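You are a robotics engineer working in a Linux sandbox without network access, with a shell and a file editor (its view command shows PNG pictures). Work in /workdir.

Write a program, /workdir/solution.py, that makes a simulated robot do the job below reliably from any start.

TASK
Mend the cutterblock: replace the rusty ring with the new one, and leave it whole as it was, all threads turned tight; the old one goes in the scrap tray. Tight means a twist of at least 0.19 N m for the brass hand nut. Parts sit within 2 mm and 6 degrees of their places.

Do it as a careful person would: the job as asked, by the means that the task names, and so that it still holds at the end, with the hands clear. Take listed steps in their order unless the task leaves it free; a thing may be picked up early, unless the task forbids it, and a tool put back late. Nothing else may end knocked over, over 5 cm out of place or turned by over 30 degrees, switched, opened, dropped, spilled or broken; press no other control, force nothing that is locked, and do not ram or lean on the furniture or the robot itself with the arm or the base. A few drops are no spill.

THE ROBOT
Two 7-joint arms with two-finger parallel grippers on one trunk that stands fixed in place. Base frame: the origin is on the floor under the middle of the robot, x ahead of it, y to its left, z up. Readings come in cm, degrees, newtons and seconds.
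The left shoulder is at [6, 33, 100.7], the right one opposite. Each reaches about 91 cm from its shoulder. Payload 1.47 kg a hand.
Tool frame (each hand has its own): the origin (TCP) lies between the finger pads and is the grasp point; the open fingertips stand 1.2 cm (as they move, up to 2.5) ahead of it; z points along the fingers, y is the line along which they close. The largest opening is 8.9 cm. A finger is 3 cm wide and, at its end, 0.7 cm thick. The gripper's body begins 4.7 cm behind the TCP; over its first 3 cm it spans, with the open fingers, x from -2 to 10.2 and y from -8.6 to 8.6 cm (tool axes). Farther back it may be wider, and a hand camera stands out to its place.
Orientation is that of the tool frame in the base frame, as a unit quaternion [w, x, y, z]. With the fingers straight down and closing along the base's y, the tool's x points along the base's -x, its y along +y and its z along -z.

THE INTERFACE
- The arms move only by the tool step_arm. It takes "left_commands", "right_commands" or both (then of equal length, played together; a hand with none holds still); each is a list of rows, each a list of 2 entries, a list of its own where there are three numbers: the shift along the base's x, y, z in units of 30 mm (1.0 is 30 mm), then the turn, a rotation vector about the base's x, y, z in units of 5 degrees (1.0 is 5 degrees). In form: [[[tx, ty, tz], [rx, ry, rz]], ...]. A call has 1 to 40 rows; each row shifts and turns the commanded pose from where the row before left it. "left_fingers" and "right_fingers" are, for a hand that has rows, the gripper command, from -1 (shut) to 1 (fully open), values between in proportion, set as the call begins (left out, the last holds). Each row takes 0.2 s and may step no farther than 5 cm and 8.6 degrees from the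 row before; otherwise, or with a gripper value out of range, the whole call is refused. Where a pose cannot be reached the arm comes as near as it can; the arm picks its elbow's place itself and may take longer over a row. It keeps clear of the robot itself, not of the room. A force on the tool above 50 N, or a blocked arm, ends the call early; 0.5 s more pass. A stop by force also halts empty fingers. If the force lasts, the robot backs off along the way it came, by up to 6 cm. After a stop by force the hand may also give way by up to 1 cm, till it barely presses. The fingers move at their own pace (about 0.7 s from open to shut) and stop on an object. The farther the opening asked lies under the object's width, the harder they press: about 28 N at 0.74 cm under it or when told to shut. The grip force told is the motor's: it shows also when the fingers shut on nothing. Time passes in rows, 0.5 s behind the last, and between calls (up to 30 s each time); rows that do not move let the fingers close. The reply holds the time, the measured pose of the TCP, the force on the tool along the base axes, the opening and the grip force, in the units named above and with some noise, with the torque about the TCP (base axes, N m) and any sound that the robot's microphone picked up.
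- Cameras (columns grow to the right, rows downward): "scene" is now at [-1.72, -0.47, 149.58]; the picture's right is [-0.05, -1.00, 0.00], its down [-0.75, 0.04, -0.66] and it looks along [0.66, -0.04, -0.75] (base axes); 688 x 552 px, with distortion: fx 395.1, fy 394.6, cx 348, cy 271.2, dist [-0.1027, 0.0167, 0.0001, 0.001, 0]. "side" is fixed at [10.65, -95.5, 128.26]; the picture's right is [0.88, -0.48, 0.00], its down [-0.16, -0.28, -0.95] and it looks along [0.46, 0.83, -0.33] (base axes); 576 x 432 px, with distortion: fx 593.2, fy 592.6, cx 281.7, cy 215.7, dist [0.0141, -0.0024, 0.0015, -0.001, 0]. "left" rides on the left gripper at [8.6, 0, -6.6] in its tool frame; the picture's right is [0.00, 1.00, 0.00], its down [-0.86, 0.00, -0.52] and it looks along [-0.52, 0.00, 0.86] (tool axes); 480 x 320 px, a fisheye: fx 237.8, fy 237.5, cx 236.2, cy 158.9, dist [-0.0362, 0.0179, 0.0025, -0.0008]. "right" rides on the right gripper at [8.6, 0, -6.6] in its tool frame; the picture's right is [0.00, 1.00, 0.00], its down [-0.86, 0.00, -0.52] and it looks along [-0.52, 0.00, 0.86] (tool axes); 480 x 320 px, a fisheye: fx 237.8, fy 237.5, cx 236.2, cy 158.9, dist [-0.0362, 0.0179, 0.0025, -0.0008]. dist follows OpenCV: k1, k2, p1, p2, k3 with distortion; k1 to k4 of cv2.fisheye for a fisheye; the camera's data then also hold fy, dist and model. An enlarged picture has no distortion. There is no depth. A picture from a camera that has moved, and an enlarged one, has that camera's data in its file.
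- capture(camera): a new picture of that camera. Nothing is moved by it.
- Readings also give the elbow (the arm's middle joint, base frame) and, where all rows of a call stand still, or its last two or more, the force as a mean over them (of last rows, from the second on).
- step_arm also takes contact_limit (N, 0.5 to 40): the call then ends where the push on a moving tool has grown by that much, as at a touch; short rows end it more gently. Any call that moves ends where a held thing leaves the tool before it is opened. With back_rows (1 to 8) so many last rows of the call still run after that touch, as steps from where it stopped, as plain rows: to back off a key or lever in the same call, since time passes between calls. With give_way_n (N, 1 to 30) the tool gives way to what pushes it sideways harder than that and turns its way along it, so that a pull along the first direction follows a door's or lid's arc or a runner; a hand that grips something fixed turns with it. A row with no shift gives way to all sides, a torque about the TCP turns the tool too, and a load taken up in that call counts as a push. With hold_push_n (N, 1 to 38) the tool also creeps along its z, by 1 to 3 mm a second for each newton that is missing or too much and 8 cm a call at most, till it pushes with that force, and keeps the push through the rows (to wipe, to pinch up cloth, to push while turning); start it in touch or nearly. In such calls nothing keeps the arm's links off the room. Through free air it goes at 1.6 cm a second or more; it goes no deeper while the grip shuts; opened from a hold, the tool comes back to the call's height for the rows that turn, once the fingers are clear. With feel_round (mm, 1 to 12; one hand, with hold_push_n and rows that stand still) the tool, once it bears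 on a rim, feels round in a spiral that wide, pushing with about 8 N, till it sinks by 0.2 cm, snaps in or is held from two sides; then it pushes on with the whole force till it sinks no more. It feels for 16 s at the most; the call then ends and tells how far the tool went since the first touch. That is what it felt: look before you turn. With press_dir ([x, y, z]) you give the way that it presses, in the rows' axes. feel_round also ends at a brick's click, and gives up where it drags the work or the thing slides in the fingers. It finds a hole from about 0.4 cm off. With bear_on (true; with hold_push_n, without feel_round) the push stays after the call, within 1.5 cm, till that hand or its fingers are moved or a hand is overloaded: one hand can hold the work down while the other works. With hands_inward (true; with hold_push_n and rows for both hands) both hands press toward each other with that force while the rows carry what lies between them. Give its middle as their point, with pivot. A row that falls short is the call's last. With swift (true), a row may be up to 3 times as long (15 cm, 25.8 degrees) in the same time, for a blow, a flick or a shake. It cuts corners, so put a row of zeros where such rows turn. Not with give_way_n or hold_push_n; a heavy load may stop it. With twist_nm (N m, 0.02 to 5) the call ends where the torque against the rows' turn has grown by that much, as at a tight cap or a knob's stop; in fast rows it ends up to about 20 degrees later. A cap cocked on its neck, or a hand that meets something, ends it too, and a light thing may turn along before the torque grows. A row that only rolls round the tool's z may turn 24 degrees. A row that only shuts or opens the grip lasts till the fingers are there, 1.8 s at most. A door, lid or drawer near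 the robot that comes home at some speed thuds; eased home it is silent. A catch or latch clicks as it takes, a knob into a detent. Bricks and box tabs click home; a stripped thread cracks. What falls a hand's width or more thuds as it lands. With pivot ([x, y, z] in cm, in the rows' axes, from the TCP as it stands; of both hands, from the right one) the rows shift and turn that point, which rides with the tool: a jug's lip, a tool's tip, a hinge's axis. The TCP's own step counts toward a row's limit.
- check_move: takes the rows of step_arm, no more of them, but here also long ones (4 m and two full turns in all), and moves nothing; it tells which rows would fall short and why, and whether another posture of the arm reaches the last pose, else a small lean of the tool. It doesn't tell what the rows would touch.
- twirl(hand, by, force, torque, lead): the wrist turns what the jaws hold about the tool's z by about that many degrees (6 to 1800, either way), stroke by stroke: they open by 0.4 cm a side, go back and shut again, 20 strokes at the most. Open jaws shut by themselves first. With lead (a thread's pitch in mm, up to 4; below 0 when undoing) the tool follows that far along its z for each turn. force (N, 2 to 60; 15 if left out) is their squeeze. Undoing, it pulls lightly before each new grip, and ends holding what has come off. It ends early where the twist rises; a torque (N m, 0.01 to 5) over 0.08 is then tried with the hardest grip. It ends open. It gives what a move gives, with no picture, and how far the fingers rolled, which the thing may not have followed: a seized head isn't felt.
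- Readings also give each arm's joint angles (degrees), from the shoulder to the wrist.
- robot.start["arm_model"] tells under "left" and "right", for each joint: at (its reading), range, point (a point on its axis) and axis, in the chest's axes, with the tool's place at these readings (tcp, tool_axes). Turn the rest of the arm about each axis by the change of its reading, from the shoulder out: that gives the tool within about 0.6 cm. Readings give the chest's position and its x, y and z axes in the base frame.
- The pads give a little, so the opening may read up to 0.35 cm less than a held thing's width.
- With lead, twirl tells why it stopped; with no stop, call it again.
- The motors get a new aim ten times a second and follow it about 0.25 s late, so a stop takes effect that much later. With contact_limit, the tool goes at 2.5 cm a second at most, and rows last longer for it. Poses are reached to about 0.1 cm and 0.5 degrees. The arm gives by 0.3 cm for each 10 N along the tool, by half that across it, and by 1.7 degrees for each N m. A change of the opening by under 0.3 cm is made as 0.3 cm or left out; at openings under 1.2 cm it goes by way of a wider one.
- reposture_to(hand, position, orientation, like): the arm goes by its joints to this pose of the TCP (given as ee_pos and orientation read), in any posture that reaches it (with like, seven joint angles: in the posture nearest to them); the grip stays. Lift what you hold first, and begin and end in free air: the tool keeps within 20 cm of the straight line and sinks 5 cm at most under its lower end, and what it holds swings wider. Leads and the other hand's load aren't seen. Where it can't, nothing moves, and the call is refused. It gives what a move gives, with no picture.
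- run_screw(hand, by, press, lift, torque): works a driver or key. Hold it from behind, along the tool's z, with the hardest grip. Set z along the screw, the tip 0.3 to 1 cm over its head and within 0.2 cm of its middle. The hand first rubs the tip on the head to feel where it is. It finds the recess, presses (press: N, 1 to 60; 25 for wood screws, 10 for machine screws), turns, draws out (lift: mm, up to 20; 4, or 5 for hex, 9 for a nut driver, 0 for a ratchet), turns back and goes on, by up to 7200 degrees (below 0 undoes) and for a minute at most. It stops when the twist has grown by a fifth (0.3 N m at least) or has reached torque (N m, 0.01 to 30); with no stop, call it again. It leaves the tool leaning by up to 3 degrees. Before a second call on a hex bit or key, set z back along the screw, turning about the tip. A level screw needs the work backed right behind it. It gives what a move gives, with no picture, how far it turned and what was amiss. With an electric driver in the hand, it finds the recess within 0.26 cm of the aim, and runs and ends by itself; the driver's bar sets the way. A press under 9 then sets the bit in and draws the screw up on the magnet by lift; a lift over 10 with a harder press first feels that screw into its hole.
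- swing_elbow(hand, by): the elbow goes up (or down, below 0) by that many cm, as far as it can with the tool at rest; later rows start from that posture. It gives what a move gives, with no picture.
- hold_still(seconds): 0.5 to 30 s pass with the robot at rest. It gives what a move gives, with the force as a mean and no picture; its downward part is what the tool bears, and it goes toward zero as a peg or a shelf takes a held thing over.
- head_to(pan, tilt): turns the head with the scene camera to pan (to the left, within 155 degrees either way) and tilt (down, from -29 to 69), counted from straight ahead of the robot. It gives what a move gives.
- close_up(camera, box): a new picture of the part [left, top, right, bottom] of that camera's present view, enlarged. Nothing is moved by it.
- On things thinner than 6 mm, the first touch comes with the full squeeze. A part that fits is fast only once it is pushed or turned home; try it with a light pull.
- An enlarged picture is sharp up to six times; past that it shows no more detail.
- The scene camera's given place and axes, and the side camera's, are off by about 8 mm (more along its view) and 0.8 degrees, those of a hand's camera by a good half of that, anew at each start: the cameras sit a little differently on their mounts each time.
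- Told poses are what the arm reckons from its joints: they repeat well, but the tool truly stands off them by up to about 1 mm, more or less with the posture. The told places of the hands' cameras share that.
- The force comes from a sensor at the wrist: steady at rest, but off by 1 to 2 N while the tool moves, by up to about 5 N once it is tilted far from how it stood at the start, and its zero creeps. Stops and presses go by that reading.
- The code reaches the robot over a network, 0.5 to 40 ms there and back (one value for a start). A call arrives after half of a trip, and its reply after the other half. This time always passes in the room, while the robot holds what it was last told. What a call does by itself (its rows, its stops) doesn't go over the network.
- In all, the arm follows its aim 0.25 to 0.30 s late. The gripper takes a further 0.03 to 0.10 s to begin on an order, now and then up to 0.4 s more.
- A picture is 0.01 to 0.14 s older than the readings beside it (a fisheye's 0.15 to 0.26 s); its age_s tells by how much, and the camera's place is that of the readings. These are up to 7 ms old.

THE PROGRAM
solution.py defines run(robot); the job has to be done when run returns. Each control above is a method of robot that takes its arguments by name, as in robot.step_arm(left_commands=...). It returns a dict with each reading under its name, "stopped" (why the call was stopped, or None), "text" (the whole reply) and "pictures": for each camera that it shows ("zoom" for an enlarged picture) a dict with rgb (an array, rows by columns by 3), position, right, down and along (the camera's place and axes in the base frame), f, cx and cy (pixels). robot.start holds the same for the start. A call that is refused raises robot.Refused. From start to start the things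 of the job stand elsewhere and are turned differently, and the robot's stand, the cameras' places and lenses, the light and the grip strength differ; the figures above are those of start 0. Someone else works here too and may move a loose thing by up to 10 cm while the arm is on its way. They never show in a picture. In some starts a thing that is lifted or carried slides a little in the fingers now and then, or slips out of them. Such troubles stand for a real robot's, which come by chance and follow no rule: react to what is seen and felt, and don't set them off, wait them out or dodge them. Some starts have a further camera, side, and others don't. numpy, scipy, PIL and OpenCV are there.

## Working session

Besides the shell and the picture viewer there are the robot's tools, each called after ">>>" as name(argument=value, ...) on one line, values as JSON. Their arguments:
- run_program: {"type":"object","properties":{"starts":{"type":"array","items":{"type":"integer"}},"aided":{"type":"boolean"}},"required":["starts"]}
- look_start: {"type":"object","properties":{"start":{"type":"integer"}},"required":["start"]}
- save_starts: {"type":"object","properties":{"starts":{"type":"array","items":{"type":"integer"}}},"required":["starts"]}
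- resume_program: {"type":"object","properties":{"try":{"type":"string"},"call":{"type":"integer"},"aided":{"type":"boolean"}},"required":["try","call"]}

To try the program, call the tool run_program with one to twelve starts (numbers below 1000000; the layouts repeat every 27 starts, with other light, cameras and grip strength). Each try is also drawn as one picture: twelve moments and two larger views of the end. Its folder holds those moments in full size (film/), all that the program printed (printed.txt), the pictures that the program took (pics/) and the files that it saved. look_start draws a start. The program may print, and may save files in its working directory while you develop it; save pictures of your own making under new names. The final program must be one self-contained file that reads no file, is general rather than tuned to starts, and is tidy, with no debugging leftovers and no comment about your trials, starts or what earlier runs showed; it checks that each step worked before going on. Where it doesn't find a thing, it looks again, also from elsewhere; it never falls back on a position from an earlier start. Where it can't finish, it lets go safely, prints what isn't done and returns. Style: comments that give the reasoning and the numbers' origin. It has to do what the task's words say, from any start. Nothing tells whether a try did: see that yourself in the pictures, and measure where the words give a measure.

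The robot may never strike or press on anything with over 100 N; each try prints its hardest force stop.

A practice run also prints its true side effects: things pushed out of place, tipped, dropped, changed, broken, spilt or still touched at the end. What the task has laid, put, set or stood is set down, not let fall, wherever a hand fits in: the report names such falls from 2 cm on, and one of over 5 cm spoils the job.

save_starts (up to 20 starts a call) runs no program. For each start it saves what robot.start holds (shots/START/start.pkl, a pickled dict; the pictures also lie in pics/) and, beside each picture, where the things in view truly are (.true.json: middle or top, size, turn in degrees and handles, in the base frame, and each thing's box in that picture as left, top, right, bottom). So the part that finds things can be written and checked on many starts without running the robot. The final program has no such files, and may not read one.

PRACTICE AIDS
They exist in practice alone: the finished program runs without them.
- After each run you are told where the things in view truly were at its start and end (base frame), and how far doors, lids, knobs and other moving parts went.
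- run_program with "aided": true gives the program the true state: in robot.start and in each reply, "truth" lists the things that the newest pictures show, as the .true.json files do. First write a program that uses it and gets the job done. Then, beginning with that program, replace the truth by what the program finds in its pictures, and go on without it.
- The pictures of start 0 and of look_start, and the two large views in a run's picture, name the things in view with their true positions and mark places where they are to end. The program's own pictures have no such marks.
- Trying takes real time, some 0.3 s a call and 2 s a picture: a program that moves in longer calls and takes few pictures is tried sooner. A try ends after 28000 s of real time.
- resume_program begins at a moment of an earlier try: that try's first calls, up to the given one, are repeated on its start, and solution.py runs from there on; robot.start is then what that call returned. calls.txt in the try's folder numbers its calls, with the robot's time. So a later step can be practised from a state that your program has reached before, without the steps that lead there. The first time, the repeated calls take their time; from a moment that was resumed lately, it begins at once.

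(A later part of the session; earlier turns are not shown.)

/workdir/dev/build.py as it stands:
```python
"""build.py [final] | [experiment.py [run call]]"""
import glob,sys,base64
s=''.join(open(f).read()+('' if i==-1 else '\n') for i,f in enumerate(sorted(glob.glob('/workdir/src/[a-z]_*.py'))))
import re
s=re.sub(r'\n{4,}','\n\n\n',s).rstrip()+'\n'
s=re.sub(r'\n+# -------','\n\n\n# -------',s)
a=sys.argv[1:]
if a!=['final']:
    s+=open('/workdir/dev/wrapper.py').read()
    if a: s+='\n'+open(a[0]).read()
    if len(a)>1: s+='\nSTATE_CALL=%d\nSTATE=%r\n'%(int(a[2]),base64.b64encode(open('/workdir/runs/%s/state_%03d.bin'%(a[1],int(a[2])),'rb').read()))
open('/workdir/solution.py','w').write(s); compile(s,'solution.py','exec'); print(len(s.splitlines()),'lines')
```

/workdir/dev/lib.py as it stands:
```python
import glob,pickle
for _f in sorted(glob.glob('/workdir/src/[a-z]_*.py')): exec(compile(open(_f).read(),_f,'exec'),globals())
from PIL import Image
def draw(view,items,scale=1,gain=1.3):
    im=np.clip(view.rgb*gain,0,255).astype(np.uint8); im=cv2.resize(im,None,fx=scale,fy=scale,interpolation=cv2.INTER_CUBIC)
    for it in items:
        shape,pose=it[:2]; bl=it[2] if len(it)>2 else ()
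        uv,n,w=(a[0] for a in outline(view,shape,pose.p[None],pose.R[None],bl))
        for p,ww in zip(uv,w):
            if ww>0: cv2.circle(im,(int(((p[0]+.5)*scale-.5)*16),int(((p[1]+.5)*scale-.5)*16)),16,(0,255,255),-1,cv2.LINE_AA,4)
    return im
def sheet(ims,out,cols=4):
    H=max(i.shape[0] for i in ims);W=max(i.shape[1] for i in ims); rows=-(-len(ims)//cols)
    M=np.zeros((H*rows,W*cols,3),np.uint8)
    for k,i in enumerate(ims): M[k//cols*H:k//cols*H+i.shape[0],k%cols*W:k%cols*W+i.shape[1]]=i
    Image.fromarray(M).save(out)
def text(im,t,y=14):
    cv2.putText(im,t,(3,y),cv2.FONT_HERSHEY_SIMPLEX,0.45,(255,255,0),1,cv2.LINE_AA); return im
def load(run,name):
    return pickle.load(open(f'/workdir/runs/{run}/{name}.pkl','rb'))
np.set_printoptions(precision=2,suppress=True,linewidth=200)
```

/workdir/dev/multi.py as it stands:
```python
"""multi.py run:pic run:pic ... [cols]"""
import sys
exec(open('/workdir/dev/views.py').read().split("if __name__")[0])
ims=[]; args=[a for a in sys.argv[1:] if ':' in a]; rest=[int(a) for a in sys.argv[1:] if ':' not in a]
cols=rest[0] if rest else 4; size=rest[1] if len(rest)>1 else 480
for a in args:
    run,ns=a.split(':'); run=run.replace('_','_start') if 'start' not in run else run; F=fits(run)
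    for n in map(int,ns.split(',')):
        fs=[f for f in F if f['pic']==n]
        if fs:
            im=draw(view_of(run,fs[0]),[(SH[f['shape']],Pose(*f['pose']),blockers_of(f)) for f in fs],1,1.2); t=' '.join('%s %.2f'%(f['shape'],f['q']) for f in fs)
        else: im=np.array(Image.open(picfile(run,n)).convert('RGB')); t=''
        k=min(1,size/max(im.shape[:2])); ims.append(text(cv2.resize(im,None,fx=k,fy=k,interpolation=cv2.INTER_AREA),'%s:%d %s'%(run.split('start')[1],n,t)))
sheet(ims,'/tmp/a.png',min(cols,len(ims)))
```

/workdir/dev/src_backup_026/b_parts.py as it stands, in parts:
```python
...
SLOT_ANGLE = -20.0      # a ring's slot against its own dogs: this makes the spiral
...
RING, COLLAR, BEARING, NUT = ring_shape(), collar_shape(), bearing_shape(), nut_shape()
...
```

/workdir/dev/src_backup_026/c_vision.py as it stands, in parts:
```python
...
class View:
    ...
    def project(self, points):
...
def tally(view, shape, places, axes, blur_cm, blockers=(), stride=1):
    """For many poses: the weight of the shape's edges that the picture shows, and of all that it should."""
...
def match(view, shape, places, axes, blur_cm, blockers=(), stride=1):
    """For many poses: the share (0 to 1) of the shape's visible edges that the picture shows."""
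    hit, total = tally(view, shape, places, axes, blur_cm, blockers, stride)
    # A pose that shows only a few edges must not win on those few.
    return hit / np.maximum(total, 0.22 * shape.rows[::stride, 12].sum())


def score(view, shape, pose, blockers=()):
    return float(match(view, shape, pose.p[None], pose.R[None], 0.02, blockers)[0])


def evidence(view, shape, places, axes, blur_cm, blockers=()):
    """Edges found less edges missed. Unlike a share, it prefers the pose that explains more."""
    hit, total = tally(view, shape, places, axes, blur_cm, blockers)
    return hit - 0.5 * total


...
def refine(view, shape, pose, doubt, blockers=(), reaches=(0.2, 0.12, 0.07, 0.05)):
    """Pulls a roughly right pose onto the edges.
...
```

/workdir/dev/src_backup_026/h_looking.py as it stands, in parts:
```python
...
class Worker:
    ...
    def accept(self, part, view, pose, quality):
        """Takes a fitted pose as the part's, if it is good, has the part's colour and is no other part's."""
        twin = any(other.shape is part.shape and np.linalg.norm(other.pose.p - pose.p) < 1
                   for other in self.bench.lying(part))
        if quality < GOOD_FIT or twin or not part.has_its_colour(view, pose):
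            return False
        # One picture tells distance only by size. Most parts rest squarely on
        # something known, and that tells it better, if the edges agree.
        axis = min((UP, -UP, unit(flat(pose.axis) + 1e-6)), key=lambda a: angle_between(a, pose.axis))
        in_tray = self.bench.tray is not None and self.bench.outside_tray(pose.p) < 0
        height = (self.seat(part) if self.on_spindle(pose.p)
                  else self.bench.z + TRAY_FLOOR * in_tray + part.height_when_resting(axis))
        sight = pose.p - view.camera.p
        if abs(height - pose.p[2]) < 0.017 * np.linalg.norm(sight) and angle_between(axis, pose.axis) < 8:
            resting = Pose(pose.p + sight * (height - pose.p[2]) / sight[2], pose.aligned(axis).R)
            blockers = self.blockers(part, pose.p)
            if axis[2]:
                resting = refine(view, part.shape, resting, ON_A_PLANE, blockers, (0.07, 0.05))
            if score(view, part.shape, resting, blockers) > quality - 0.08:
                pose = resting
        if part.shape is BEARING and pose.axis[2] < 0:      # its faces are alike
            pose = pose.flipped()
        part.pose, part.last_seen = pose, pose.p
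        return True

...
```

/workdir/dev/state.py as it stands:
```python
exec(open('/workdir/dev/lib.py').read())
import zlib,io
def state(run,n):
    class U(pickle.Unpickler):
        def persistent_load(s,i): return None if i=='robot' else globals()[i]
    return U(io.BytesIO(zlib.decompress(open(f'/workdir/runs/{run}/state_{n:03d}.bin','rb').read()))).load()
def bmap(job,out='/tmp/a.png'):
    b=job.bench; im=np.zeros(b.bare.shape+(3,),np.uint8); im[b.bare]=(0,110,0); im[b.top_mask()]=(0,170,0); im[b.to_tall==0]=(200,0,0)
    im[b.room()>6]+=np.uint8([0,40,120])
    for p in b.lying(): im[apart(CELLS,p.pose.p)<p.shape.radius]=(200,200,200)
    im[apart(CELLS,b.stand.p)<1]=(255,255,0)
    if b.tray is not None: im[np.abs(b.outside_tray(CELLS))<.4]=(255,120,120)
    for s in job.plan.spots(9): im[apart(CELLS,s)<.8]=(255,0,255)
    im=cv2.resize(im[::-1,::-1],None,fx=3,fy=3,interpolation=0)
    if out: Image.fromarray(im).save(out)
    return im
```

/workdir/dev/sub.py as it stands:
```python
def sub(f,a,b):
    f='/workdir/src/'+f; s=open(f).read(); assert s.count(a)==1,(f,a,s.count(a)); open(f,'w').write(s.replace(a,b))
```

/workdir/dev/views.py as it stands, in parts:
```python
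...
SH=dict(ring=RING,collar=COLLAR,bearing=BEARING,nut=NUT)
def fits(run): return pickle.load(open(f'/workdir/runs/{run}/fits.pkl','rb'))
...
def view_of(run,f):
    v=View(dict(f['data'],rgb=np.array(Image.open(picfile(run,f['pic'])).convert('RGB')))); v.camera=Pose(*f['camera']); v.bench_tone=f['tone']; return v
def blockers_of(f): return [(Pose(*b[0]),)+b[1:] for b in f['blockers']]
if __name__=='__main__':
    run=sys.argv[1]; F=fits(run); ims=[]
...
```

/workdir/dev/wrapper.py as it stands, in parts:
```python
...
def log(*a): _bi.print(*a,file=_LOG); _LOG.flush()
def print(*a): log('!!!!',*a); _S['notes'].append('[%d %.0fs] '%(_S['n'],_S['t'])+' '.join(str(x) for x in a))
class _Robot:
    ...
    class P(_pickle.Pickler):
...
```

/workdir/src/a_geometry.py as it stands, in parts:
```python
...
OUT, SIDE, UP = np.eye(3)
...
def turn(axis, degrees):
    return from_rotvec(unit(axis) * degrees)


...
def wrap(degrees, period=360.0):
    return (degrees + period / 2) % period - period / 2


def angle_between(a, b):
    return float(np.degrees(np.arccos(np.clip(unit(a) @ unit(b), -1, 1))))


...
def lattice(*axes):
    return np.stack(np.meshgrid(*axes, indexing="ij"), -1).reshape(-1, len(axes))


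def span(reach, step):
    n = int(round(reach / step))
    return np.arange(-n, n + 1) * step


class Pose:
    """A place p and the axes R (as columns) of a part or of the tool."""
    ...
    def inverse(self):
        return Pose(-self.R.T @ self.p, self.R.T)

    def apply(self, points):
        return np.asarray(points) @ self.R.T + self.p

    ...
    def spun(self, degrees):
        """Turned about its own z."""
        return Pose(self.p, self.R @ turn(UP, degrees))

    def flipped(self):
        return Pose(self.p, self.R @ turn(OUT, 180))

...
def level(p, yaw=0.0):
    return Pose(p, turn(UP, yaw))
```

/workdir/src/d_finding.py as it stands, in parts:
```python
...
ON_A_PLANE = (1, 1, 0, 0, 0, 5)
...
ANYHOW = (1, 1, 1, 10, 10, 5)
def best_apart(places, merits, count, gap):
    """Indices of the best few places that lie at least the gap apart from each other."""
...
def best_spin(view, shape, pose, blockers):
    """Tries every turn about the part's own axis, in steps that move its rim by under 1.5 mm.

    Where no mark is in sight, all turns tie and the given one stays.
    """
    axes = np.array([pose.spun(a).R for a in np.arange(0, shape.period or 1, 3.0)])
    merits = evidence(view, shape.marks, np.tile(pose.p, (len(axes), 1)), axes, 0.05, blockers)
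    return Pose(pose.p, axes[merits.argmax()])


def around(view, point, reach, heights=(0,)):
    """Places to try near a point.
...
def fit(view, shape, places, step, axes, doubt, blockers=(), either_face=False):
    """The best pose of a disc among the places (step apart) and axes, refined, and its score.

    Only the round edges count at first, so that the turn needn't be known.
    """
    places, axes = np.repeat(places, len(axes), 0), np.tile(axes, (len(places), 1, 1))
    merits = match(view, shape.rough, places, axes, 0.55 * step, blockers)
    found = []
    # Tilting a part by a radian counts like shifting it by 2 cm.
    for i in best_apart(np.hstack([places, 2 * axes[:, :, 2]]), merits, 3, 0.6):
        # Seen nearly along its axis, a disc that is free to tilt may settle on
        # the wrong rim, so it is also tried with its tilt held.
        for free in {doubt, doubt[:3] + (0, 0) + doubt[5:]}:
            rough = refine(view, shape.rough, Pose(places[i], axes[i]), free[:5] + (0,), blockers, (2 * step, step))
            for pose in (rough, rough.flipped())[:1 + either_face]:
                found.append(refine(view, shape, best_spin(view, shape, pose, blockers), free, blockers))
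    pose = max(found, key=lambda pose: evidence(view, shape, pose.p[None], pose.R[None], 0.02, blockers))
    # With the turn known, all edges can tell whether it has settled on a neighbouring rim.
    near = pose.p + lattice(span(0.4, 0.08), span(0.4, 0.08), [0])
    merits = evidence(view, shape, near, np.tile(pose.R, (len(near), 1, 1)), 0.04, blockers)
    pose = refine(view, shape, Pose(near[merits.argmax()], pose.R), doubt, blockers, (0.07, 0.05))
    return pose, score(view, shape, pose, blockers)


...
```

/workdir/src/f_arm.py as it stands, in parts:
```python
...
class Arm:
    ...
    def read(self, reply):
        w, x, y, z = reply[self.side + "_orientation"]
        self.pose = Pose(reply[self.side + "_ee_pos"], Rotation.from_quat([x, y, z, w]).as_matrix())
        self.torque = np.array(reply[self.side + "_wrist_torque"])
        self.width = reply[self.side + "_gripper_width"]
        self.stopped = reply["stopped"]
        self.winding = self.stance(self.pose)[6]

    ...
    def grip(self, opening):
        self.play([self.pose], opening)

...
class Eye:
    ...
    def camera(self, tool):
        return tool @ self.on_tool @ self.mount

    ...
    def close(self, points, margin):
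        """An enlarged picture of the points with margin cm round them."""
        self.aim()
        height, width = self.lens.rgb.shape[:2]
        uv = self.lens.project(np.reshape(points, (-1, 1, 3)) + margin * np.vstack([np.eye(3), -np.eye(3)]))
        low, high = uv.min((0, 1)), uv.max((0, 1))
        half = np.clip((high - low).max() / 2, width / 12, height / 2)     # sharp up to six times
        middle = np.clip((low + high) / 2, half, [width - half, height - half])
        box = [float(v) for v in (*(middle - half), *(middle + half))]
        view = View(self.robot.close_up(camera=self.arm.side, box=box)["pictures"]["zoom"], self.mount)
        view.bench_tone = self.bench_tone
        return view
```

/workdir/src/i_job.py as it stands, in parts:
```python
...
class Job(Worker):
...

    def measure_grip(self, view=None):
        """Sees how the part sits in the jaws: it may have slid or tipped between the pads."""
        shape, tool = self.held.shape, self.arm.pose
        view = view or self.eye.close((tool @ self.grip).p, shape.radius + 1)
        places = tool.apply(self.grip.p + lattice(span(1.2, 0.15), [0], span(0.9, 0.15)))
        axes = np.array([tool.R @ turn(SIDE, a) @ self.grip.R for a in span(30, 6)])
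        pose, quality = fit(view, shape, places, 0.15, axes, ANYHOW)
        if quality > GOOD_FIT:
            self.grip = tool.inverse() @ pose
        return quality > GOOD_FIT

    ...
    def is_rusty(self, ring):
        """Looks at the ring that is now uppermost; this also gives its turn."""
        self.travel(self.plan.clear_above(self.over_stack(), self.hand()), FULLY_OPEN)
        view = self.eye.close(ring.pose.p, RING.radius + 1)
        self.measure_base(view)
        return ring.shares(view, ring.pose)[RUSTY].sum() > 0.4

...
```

View /tmp/a.png

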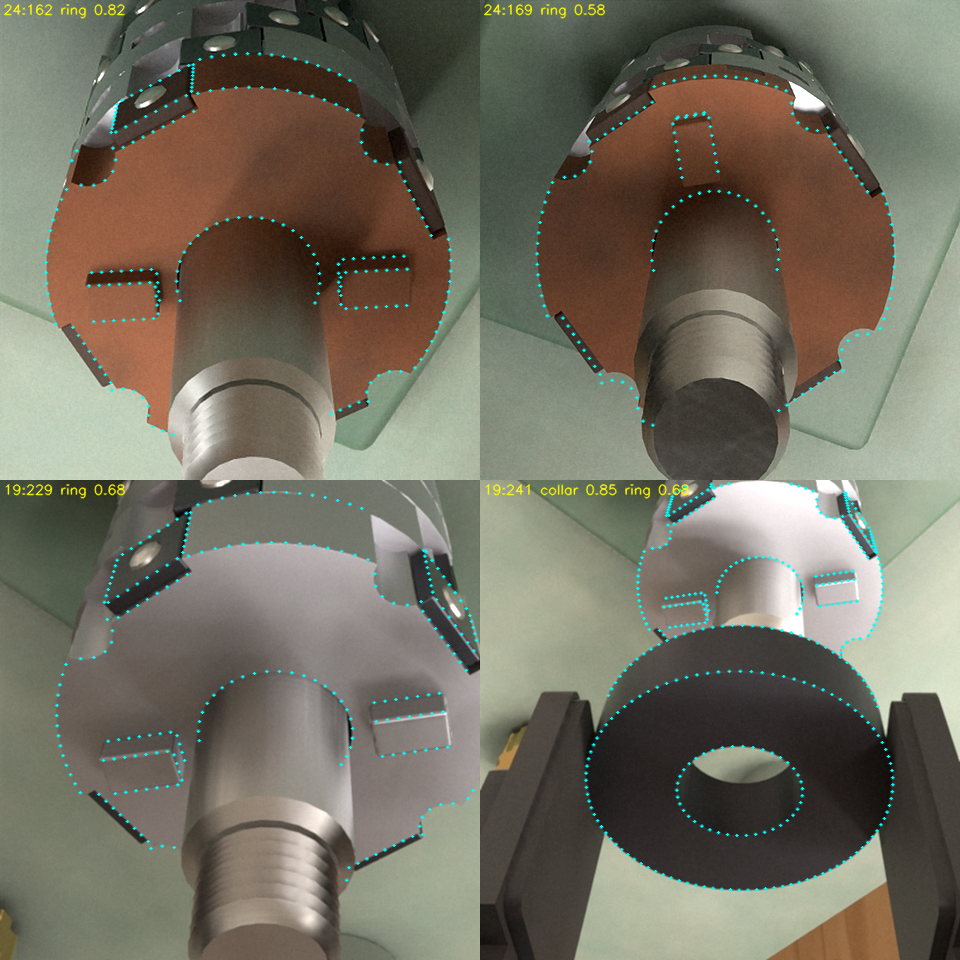

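```bash
cd /workdir && python3 - <<'EOF'
exec(open('/workdir/dev/sub.py').read())
sub('f_arm.py','''        uv = self.lens.project(np.reshape(points, (-1, 1, 3)) + margin * np.vstack([np.eye(3), -np.eye(3)]))
''','''        across = self.lens.camera.R.T[:2]
        uv = self.lens.project(np.reshape(points, (-1, 1, 3)) + margin * np.vstack([across, -across]))
''')
sub('h_looking.py','angle_between(axis, pose.axis) < 8:','angle_between(axis, pose.axis) < 15:')
sub('h_looking.py','resting = refine(view, part.shape, resting, ON_A_PLANE, blockers, (0.07, 0.05))','resting = refine(view, part.shape, resting, ON_A_PLANE, blockers, (0.1, 0.07, 0.05))')
EOF
cat > /tmp/t.py <<'EOF'
exec(open('/workdir/dev/views.py').read().split("if __name__")[0])
exec(open('/workdir/dev/state.py').read().split('\n',1)[1])
job=state('027_start24',162); run='027_start24'
f=[f for f in fits(run) if f['pic']==169][0]; v=view_of(run,f)
ring=job.args[0]; print(ring.name, ring.pose.p)
print(job.accept(ring,v,Pose(*f['pose']),f['q']),ring.pose.p,ring.pose.tilt,ring.pose.yaw,score(v,RING,ring.pose,blockers_of(f)),f['truth'])
# the distribution of scores on the spindle
import collections
for pre in ('019','027'):
  for d in sorted(glob.glob(f'/workdir/runs/{pre}*')):
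    r=os.path.basename(d)
    print(r,[(f['pic'],round(f['q'],2),round(180-Pose(*f['tool']).tilt)) for f in fits(r) if f['who']=='inspect' and f['truth'] and 'rusty' in f['truth']['name'] and f['pose'][0][2]>80])
EOF
python3 /tmp/t.py
```

```text
rusty ring [69.57 11.9  82.51]
True [69.52 11.9  82.51] 0.00011459665254114654 30.078832255032566 0.7673403197800326 {'name': 'rusty ring', 'centre': [69.5, 12.0, 82.7], 'size': [5.7, 5.7, 1.8], 'yaw': 10.0, 'tilt': 0, 'foot_top_z': [81.8, 83.6]}
019_start1 [(168, 0.82, 0)]
019_start11 [(168, 0.85, 35)]
019_start12 [(171, 0.76, 0)]
019_start14 [(172, 0.8, 25)]
019_start2 [(167, 0.78, 10)]
019_start25 [(167, 0.84, 45)]
019_start4 [(166, 0.77, 20)]
019_start5 [(167, 0.76, 10)]
019_start6 [(171, 0.85, 35)]
019_start7 [(174, 0.73, 10)]
019_start8 [(172, 0.76, 20)]
019_start9 [(254, 0.89, 50)]
027_start13 [(171, 0.82, 0)]
027_start15 [(169, 0.75, 5)]
027_start17 [(171, 0.77, 20)]
027_start18 [(169, 0.8, 0)]
027_start19 [(169, 0.82, 40)]
027_start2 [(169, 0.76, 10)]
027_start21 [(173, 0.8, 10)]
027_start22 [(169, 0.82, 0)]
027_start23 [(173, 0.71, 5)]
027_start24 [(169, 0.58, 25)]
027_start25 [(170, 0.85, 45)]
027_start26 []
```

```bash
cd /workdir && cat > /tmp/t.py <<'EOF'
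exec(open('/workdir/dev/views.py').read().split("if __name__")[0])
exec(open('/workdir/dev/state.py').read().split('\n',1)[1])
job=state('027_start24',162); run='027_start24'
f=[f for f in fits(run) if f['pic']==169][0]; v=view_of(run,f)
ring=job.args[0]; bl=blockers_of(f)
_r=refine
def refine(view,shape,pose,doubt,blockers=(),reaches=(0.2,0.12,0.07,0.05)):
    out=_r(view,shape,pose,doubt,blockers,reaches)
    print('rough' if shape is RING.rough else 'full ',doubt,pose.p,'->',out.p,'tilt %.1f yaw %.1f'%(out.tilt,out.yaw),'q %.2f ev %.1f'%(score(view,shape,out,blockers),evidence(view,shape,out.p[None],out.R[None],0.02,blockers)[0])); return out
places,step=around(v,ring.pose.p,1.1,(-0.5,0,0.5))
print(fit(v,RING,places,step,ring.pose.R[None],ANYHOW,bl)[1])
refine(v,RING,ring.pose,ANYHOW,bl)
EOF
python3 /tmp/t.py
```

```text
rough (1, 1, 1, 0, 0, 0) [69.71 11.9  82.51] -> [69.72 11.97 82.63] tilt 0.0 yaw 30.1 q 0.43 ev -3.6
full  (1, 1, 1, 0, 0, 5) [69.72 11.97 82.63] -> [69.78 12.02 82.77] tilt 0.0 yaw 30.3 q 0.36 ev -23.4
rough (1, 1, 1, 10, 10, 0) [69.71 11.9  82.51] -> [69.68 11.96 82.54] tilt 2.8 yaw 30.2 q 0.42 ev -4.2
full  (1, 1, 1, 10, 10, 5) [69.68 11.96 82.54] -> [69.58 11.92 82.52] tilt 11.8 yaw 31.3 q 0.51 ev 1.8
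rough (1, 1, 1, 0, 0, 0) [69.26 11.7  82.01] -> [69.28 11.74 82.1 ] tilt 0.0 yaw 30.1 q 0.41 ev -4.0
full  (1, 1, 1, 0, 0, 5) [69.28 11.74 82.1 ] -> [69.35 11.79 82.31] tilt 0.0 yaw 30.6 q 0.32 ev -28.1
rough (1, 1, 1, 10, 10, 0) [69.26 11.7  82.01] -> [69.29 11.75 82.15] tilt 0.3 yaw 30.1 q 0.40 ev -4.3
full  (1, 1, 1, 10, 10, 5) [69.29 11.75 82.15] -> [69.35 11.8  82.25] tilt 3.9 yaw 30.9 q 0.39 ev -18.1
rough (1, 1, 1, 0, 0, 0) [69.32 11.83 83.01] -> [69.37 11.83 82.79] tilt 0.0 yaw 30.1 q 0.31 ev -8.8
full  (1, 1, 1, 0, 0, 5) [69.37 11.83 82.79] -> [69.41 11.84 82.66] tilt 0.0 yaw 45.5 q 0.25 ev -41.1
rough (1, 1, 1, 10, 10, 0) [69.32 11.83 83.01] -> [69.34 11.87 82.74] tilt 5.7 yaw 30.2 q 0.35 ev -6.4
full  (1, 1, 1, 10, 10, 5) [69.34 11.87 82.74] -> [69.35 11.85 82.6 ] tilt 4.3 yaw 30.6 q 0.36 ev -23.5
full  (1, 1, 1, 10, 10, 5) [69.42 11.84 82.52] -> [69.43 11.86 82.53] tilt 9.0 yaw 30.5 q 0.58 ev 10.7
0.577581644876796
full  (1, 1, 1, 10, 10, 5) [69.57 11.9  82.51] -> [69.52 11.9  82.5 ] tilt 0.2 yaw 30.2 q 0.78 ev 45.5
```

```bash
cd /workdir && nproc && cat > dev/bench_fit.py <<'EOF'
"""Offline comparison of fit variants on recorded pictures, with disturbed priors."""
import sys,time,collections
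exec(open('/workdir/dev/views.py').read().split("if __name__")[0])
from multiprocessing import Pool
cv2.setNumThreads(1)
def fit_b(view, shape, places, step, axes, doubt, blockers=(), either_face=False):
    places, axes = np.repeat(places, len(axes), 0), np.tile(axes, (len(places), 1, 1))
    merits = match(view, shape.rough, places, axes, 0.55 * step, blockers)
    found = []
    for i in best_apart(np.hstack([places, 2 * axes[:, :, 2]]), merits, 3, 0.6):
        for free in {doubt, doubt[:3] + (0, 0) + doubt[5:]}:
            rough = refine(view, shape.rough, Pose(places[i], axes[i]), free[:5] + (0,), blockers, (2 * step, step))
            for pose in (rough, rough.flipped())[:1 + either_face]:
                pose = best_spin(view, shape, pose, blockers)
                found.append(refine(view, shape, shift_(view,shape,pose,blockers), free, blockers))
    pose = max(found, key=lambda pose: evidence(view, shape, pose.p[None], pose.R[None], 0.02, blockers))
    pose = refine(view, shape, shift_(view,shape,pose,blockers), doubt, blockers, (0.07, 0.05))
    return pose, score(view, shape, pose, blockers)
def shift_(view,shape,pose,blockers):
    near = pose.p + lattice(span(0.4, 0.08), span(0.4, 0.08), [0])
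    merits = evidence(view, shape, near, np.tile(pose.R, (len(near), 1, 1)), 0.04, blockers)
    return Pose(near[merits.argmax()], pose.R)
def fit_c(view, shape, places, step, axes, doubt, blockers=(), either_face=False):
    places, axes = np.repeat(places, len(axes), 0), np.tile(axes, (len(places), 1, 1))
    merits = match(view, shape.rough, places, axes, 0.55 * step, blockers)
    found = []
    for i in best_apart(np.hstack([places, 2 * axes[:, :, 2]]), merits, 3, 0.6):
        for free in {doubt, doubt[:3] + (0, 0) + doubt[5:]}:
            rough = refine(view, shape.rough, Pose(places[i], axes[i]), free[:5] + (0,), blockers, (2 * step, step))
            for pose in (rough, rough.flipped())[:1 + either_face]:
                pose = refine(view, shape, best_spin(view, shape, pose, blockers), free, blockers)
                found.append(refine(view, shape, shift_(view,shape,pose,blockers), doubt, blockers,(0.12,0.07,0.05)))
    pose = max(found, key=lambda pose: evidence(view, shape, pose.p[None], pose.R[None], 0.02, blockers))
    return pose, score(view, shape, pose, blockers)
V=dict(a=fit,b=fit_b,c=fit_c)
def one(run):
    rng=np.random.default_rng(1); out=[]
    for f in fits(run):
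        t=f['truth']
        if not t or f['who'] not in('inspect','measure_base','measure_grip') or t['tilt']>3 or f['q']<.5: continue
        if f['shape']=='nut' and f['who']=='inspect' and rng.random()<.8: continue
        shape=SH[f['shape']]; v=view_of(run,f); bl=blockers_of(f); p=Pose(*f['pose'])
        true=level(np.array(t['centre'])-UP*{'ring':0.2,'nut':-0.25}.get(f['shape'],0),t['yaw']-(SLOT_ANGLE if f['shape']=='ring' else 0))
        if np.linalg.norm(true.p-p.p)>.5: continue
        for rep in range(4 if f['shape']=='ring' and f['who']!='measure_grip' else 1):
            prior=level(true.p+rng.normal(0,1,3)*[.2,.2,.05],true.yaw+rng.normal(0,1)); r={}
            for k,F in V.items():
                t0=time.process_time()
                if f['who']=='inspect': g=F(v,shape,*around(v,prior.p,1.1,(-.5,0,.5)),prior.R[None],ANYHOW,bl,either_face=len(bl)!=2)
                elif f['who']=='measure_base': g=F(v,shape,*around(v,prior.p,.7),prior.R[None],ON_A_PLANE,bl)
                else:
                    tool=Pose(*f['tool']); grip=tool.inverse()@prior; grip.p[1]=(tool.inverse()@p).p[1]
                    g=F(v,shape,tool.apply(grip.p+lattice(span(1.2,.15),[0],span(.9,.15))),.15,np.array([tool.R@turn(SIDE,a)@grip.R for a in span(30,6)]),ANYHOW)
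                tilt=min(g[0].tilt,180-g[0].tilt) if f['shape'] in('bearing','collar') else g[0].tilt
                r[k]=(g[1],np.linalg.norm(g[0].p-true.p),abs(tilt-t['tilt']),abs(wrap(g[0].yaw-true.yaw,shape.period or 1e-3)) if f['shape']!='collar' else 0,time.process_time()-t0)
            out.append((run,f['pic'],f['who'],f['shape'],r))
    return out
if __name__=='__main__':
    runs=[os.path.basename(d) for pre in sys.argv[1:] for d in sorted(glob.glob(f'/workdir/runs/{pre}*'))]
    with Pool(os.cpu_count()) as P: R=sum(P.map(one,runs,1),[])
    pickle.dump(R,open('/tmp/bench_fit.pkl','wb'))
    for k in V:
        bad=[(x[0],x[1],x[2],x[3],np.round(x[4][k][:4],2).tolist()) for x in R if x[4][k][1]>.33 or x[4][k][2]>2.5 or x[4][k][3]>2 or x[4][k][0]<.62]
        print(k,len(R),'bad',len(bad),'time %.2f'%np.mean([x[4][k][4] for x in R]),'mean q %.3f'%np.mean([x[4][k][0] for x in R]))
        for b in bad[:14]: print('   ',*b)
EOF
OMP_NUM_THREADS=1 OPENBLAS_NUM_THREADS=1 timeout 3000 python3 dev/bench_fit.py 019 027
```

```text
2
Still running in the background as job /tmp/bash_jobs.1000/81bff863f609 (pid 5839).
```

```bash
cat /tmp/bash_jobs.1000/81bff863f609/stdout /tmp/bash_jobs.1000/81bff863f609/stderr
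```

```text
2
a 1703 bad 15 time 0.49 mean q 0.832
    019_start12 200 measure_base ring [0.67, 0.15, 0.0, 89.92]
    019_start2 196 measure_base ring [0.68, 0.17, 0.0, 89.79]
    019_start7 203 measure_base ring [0.64, 0.14, 0.0, 2.84]
    019_start7 242 measure_base ring [0.5, 0.19, 0.0, 7.36]
    019_start8 223 measure_base ring [0.69, 0.16, 0.0, 89.65]
    019_start9 305 measure_base ring [0.51, 0.12, 0.0, 83.22]
    027_start15 198 measure_base ring [0.7, 0.13, 0.0, 89.39]
    027_start19 198 measure_base ring [0.69, 0.11, 0.0, 89.79]
    027_start19 244 measure_base ring [0.38, 0.06, 0.0, 9.09]
    027_start21 245 measure_base ring [0.67, 0.05, 0.0, 89.71]
    027_start21 245 measure_base ring [0.67, 0.1, 0.0, 89.97]
    027_start21 245 measure_base ring [0.67, 0.04, 0.0, 89.69]
    027_start24 169 inspect ring [0.54, 0.17, 9.16, 0.43]
    027_start24 169 inspect ring [0.61, 0.17, 6.59, 0.1]
b 1703 bad 10 time 0.75 mean q 0.833
    019_start12 200 measure_base ring [0.67, 0.15, 0.0, 89.92]
    019_start2 196 measure_base ring [0.68, 0.17, 0.0, 89.79]
    019_start7 224 measure_base ring [0.72, 0.19, 0.0, 2.14]
    019_start8 223 measure_base ring [0.69, 0.16, 0.0, 89.65]
    027_start15 198 measure_base ring [0.7, 0.13, 0.0, 89.39]
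    027_start19 198 measure_base ring [0.69, 0.11, 0.0, 89.79]
    027_start19 244 measure_base ring [0.64, 0.06, 0.0, 89.91]
    027_start21 245 measure_base ring [0.67, 0.05, 0.0, 89.71]
    027_start21 245 measure_base ring [0.67, 0.1, 0.0, 89.54]
    027_start21 245 measure_base ring [0.67, 0.04, 0.0, 89.69]
c 1703 bad 11 time 0.78 mean q 0.834
    019_start12 200 measure_base ring [0.67, 0.15, 0.0, 89.92]
    019_start2 196 measure_base ring [0.68, 0.17, 0.0, 89.74]
    019_start7 203 measure_base ring [0.66, 0.14, 0.0, 2.25]
    019_start7 224 measure_base ring [0.72, 0.19, 0.0, 2.17]
    019_start8 223 measure_base ring [0.69, 0.16, 0.0, 89.65]
    027_start15 198 measure_base ring [0.71, 0.13, 0.0, 89.49]
    027_start19 198 measure_base ring [0.69, 0.11, 0.0, 89.79]
    027_start19 244 measure_base ring [0.56, 0.06, 0.0, 88.55]
    027_start21 245 measure_base ring [0.67, 0.05, 0.0, 89.73]
    027_start21 245 measure_base ring [0.67, 0.1, 0.0, 89.53]
    027_start21 245 measure_base ring [0.67, 0.04, 0.0, 89.69]
```

```bash
cd /workdir && cat > /tmp/t.py <<'EOF'
import sys,time,collections
exec(open('/workdir/dev/views.py').read().split("if __name__")[0])
R=[]
for pre in ('019','027'):
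  for d in sorted(glob.glob(f'/workdir/runs/{pre}*')):
    run=os.path.basename(d)
    for f in fits(run):
        t=f['truth']
        if f['shape']!='ring' or not t or f['q']<.6 or t['tilt']>10: continue
        p=Pose(*f['pose'])
        if abs(wrap(p.yaw+SLOT_ANGLE-t['yaw'],180))>3: continue
        v=view_of(run,f); bl=blockers_of(f); ax=np.array([p.R,p.spun(90).R]); pl=np.array([p.p,p.p])
        R.append((run,f['pic'],f['who']+str(len(bl)==3 and f['who']=='measure_base'),{b:tally(v,RING,pl,ax,b,bl) for b in (0.05,0.03,0.02)}))
pickle.dump(R,open('/tmp/spin.pkl','wb'))
for b in (0.05,0.03,0.02):
  for c in (0.5,0.35,0.25,0.15):
    S=collections.defaultdict(list)
    for run,pic,who,T in R:
        h,t=T[b]; e=h-c*t; S[who].append(e[0]-e[1])
    print(b,c,' | '.join('%s %s'%(k,np.sort(S[k])[:3].round(1)) for k in sorted(S)))
EOF
python3 /tmp/t.py; python3 dev/multi.py 019_12:200 027_15:198 027_21:245 027_19:244 2 440
```

```text
0.05 0.5 examineFalse [17.9 18.3 18.7] | inspectFalse [2.3 2.8 3.2] | measure_baseFalse [15.  16.1 17. ] | measure_baseTrue [2.1 3.9 4.3] | measure_gripFalse [10.7 13.6 13.6]
0.05 0.35 examineFalse [17.6 17.8 17.9] | inspectFalse [6.8 7.2 7.7] | measure_baseFalse [11.1 12.1 12.7] | measure_baseTrue [6.  7.6 7.8] | measure_gripFalse [11.5 12.3 14.2]
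0.05 0.25 examineFalse [17.4 17.4 17.4] | inspectFalse [5.6 6.1 7.4] | measure_baseFalse [8.4 9.4 9.8] | measure_baseTrue [ 8.6  9.8 10.3] | measure_gripFalse [11.4 11.9 13.6]
0.05 0.15 examineFalse [16.9 17.1 17.2] | inspectFalse [2.6 4.3 4.5] | measure_baseFalse [5.8 6.7 6.9] | measure_baseTrue [7.7 8.2 8.3] | measure_gripFalse [10.6 12.4 12.9]
0.03 0.5 examineFalse [18.3 20.2 20.8] | inspectFalse [5.3 5.9 6.7] | measure_baseFalse [17.4 17.8 20. ] | measure_baseTrue [5. 5. 6.] | measure_gripFalse [15.2 16.2 16.3]
0.03 0.35 examineFalse [17.8 19.9 20.3] | inspectFalse [ 8.4  9.7 10.4] | measure_baseFalse [13.4 13.8 15.7] | measure_baseTrue [9.  9.  9.1] | measure_gripFalse [15.9 17.2 17.3]
0.03 0.25 examineFalse [17.4 19.7 20. ] | inspectFalse [6.7 8.5 9.1] | measure_baseFalse [10.7 11.2 12.8] | measure_baseTrue [11.1 11.2 11.4] | measure_gripFalse [16.4 17.8 17.8]
0.03 0.15 examineFalse [17.1 19.5 19.7] | inspectFalse [4.9 5.5 6.1] | measure_baseFalse [8.  8.6 9.9] | measure_baseTrue [8.5 8.9 9. ] | measure_gripFalse [16.9 17.6 17.9]
0.02 0.5 examineFalse [18.3 20.2 20.8] | inspectFalse [7.  7.3 9.2] | measure_baseFalse [17.5 18.1 20.8] | measure_baseTrue [5. 5. 6.] | measure_gripFalse [17.  17.2 17.3]
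0.02 0.35 examineFalse [17.8 19.9 20.3] | inspectFalse [ 9.5 11.3 11.5] | measure_baseFalse [13.6 14.  17.1] | measure_baseTrue [9.  9.  9.1] | measure_gripFalse [17.8 17.8 17.9]
0.02 0.25 examineFalse [17.4 19.7 20. ] | inspectFalse [7.7 8.3 8.6] | measure_baseFalse [11.  11.3 14.3] | measure_baseTrue [11.1 11.2 11.4] | measure_gripFalse [18.1 18.2 18.5]
0.02 0.15 examineFalse [17.1 19.5 19.7] | inspectFalse [5.4 5.6 5.9] | measure_baseFalse [ 8.4  8.6 11.4] | measure_baseTrue [8.5 8.9 9. ] | measure_gripFalse [18.5 18.5 18.9]
```

View /tmp/a.png

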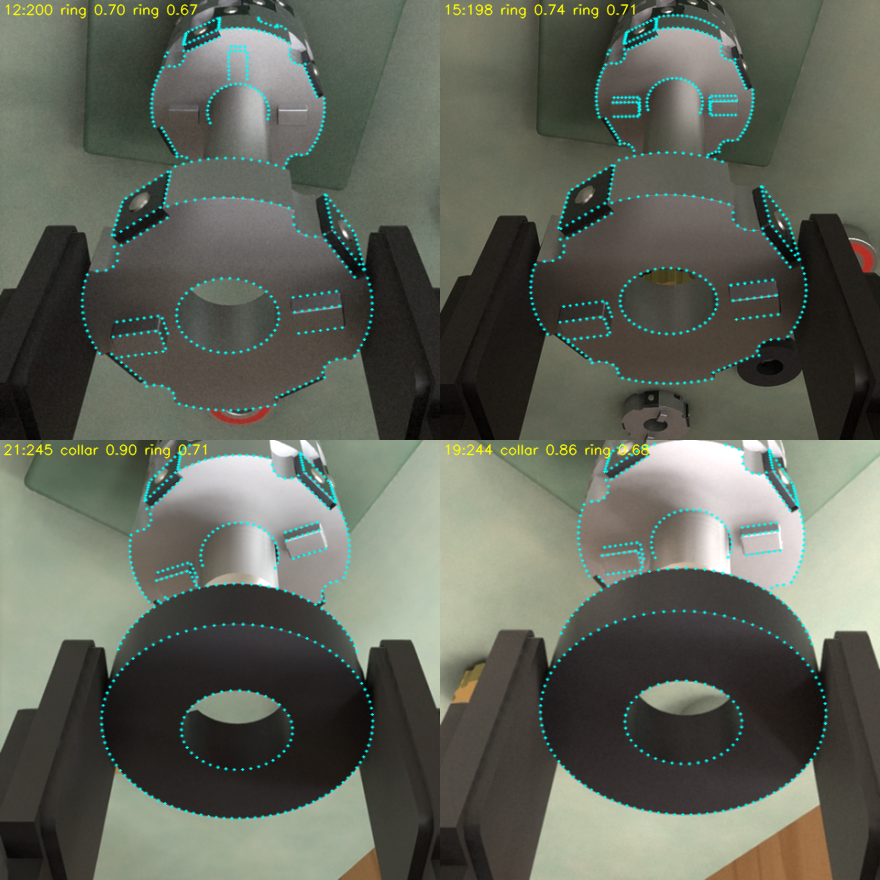

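```bash
cd /workdir && python3 - <<'EOF'
exec(open('/workdir/dev/sub.py').read())
sub('c_vision.py','''def evidence(view, shape, places, axes, blur_cm, blockers=()):
    """Edges found less edges missed. Unlike a share, it prefers the pose that explains more."""
    hit, total = tally(view, shape, places, axes, blur_cm, blockers)
    return hit - 0.5 * total''','''def evidence(view, shape, places, axes, blur_cm, blockers=(), expected=0.5):
    """Edges found beyond the share expected. Unlike a share, it prefers the pose that explains more."""
    hit, total = tally(view, shape, places, axes, blur_cm, blockers)
    return hit - expected * total''')
sub('d_finding.py','''    Where no mark is in sight, all turns tie and the given one stays.
    """
    axes = np.array([pose.spun(a).R for a in np.arange(0, shape.period or 1, 3.0)])
    merits = evidence(view, shape.marks, np.tile(pose.p, (len(axes), 1)), axes, 0.05, blockers)
    return Pose(pose.p, axes[merits.argmax()])
''','''    Where no mark is in sight, all turns tie and the given one stays. Little is expected of
    the marks: else a turn that hides a faint dog behind the spindle would beat the true one.
    """
    axes = np.array([pose.spun(a).R for a in np.arange(0, shape.period or 1, 3.0)])
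    merits = evidence(view, shape.marks, np.tile(pose.p, (len(axes), 1)), axes, 0.05, blockers, expected=0.3)
    return Pose(pose.p, axes[merits.argmax()])


def best_shift(view, shape, pose, blockers):
    """Tries the places close by with all edges: the round ones alone may settle on a neighbouring rim."""
    places = pose.p + lattice(span(0.4, 0.08), span(0.4, 0.08), [0])
    merits = evidence(view, shape, places, np.tile(pose.R, (len(places), 1, 1)), 0.04, blockers)
    return Pose(places[merits.argmax()], pose.R)
''')
sub('d_finding.py','''                found.append(refine(view, shape, best_spin(view, shape, pose, blockers), free, blockers))
    pose = max(found, key=lambda pose: evidence(view, shape, pose.p[None], pose.R[None], 0.02, blockers))
    # With the turn known, all edges can tell whether it has settled on a neighbouring rim.
    near = pose.p + lattice(span(0.4, 0.08), span(0.4, 0.08), [0])
    merits = evidence(view, shape, near, np.tile(pose.R, (len(near), 1, 1)), 0.04, blockers)
    pose = refine(view, shape, Pose(near[merits.argmax()], pose.R), doubt, blockers, (0.07, 0.05))
''','''                pose = best_shift(view, shape, best_spin(view, shape, pose, blockers), blockers)
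                found.append(refine(view, shape, pose, free, blockers))
    pose = max(found, key=lambda pose: evidence(view, shape, pose.p[None], pose.R[None], 0.02, blockers))
    # A ring's cutters repeat every 90 degrees, and its dogs tell the rest only once its place is exact.
    pose = best_spin(view, shape, best_shift(view, shape, pose, blockers), blockers)
    pose = refine(view, shape, pose, doubt, blockers, (0.07, 0.05))
''')
EOF
sed -i 's/^V=dict.*/V=dict(a=fit)/' dev/bench_fit.py; OMP_NUM_THREADS=1 OPENBLAS_NUM_THREADS=1 timeout 3000 python3 dev/bench_fit.py 019 027
```

```text
Still running in the background as job /tmp/bash_jobs.1000/9a03b8b7635a (pid 6408).
```

```bash
cat /tmp/bash_jobs.1000/9a03b8b7635a/stdout /tmp/bash_jobs.1000/9a03b8b7635a/stderr
```

```text
a 1703 bad 0 time 0.85 mean q 0.833
```

```bash
cd /workdir && python3 dev/build.py && cat > dev/verdict.py <<'EOF'
"""verdict.py run-prefix : notes and extremes from the logs"""
import sys,glob,re,os
for pre in sys.argv[1:]:
  for d in sorted(glob.glob(f'/workdir/runs/{pre}*')):
    if not os.path.exists(d+'/log.txt'): continue
    L=open(d+'/log.txt').read()
    F=[(max(abs(float(x)) for x in m[2].split(',')),int(m[1])) for m in re.finditer(r'#(\d+) .*? F \[([^\]]+)\]',L)]
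    J=[(int(m[2].split(',')[3]),int(m[1])) for m in re.finditer(r'#(\d+) .*? J \[([^\]]+)\]',L)]
    print(os.path.basename(d),'Fmax',max(F),'elbow',min(J),'dogs',len(re.findall("twist_nm': 0.15",L)),'feel',len(re.findall('feel_round',L)),'short',L.count('SHORT'),'refused',L.count('REFUSED'),'finds',len(re.findall('^FIND ',L,re.M)))
EOF
python3 dev/verdict.py 027
```

```text
1994 lines
027_start13 Fmax (4.7, 81) elbow (56, 186) dogs 0 feel 1 short 0 refused 0 finds 1
027_start15 Fmax (3.5, 225) elbow (53, 184) dogs 0 feel 1 short 0 refused 0 finds 1
027_start17 Fmax (4.8, 301) elbow (39, 14) dogs 0 feel 0 short 0 refused 0 finds 1
027_start18 Fmax (6.0, 265) elbow (58, 26) dogs 0 feel 1 short 0 refused 0 finds 1
027_start19 Fmax (5.1, 57) elbow (44, 89) dogs 2 feel 1 short 0 refused 0 finds 1
027_start2 Fmax (6.8, 336) elbow (51, 181) dogs 0 feel 1 short 0 refused 0 finds 2
027_start21 Fmax (4.1, 249) elbow (50, 180) dogs 0 feel 0 short 0 refused 0 finds 1
027_start22 Fmax (4.6, 271) elbow (58, 23) dogs 4 feel 0 short 0 refused 0 finds 1
027_start23 Fmax (4.8, 332) elbow (58, 26) dogs 0 feel 2 short 0 refused 0 finds 2
027_start24 Fmax (4.2, 273) elbow (46, 176) dogs 0 feel 0 short 0 refused 0 finds 1
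027_start25 Fmax (4.5, 299) elbow (39, 90) dogs 0 feel 0 short 0 refused 0 finds 1
027_start26 Fmax (2.9, 72) elbow (31, 116) dogs 0 feel 0 short 0 refused 0 finds 1
```

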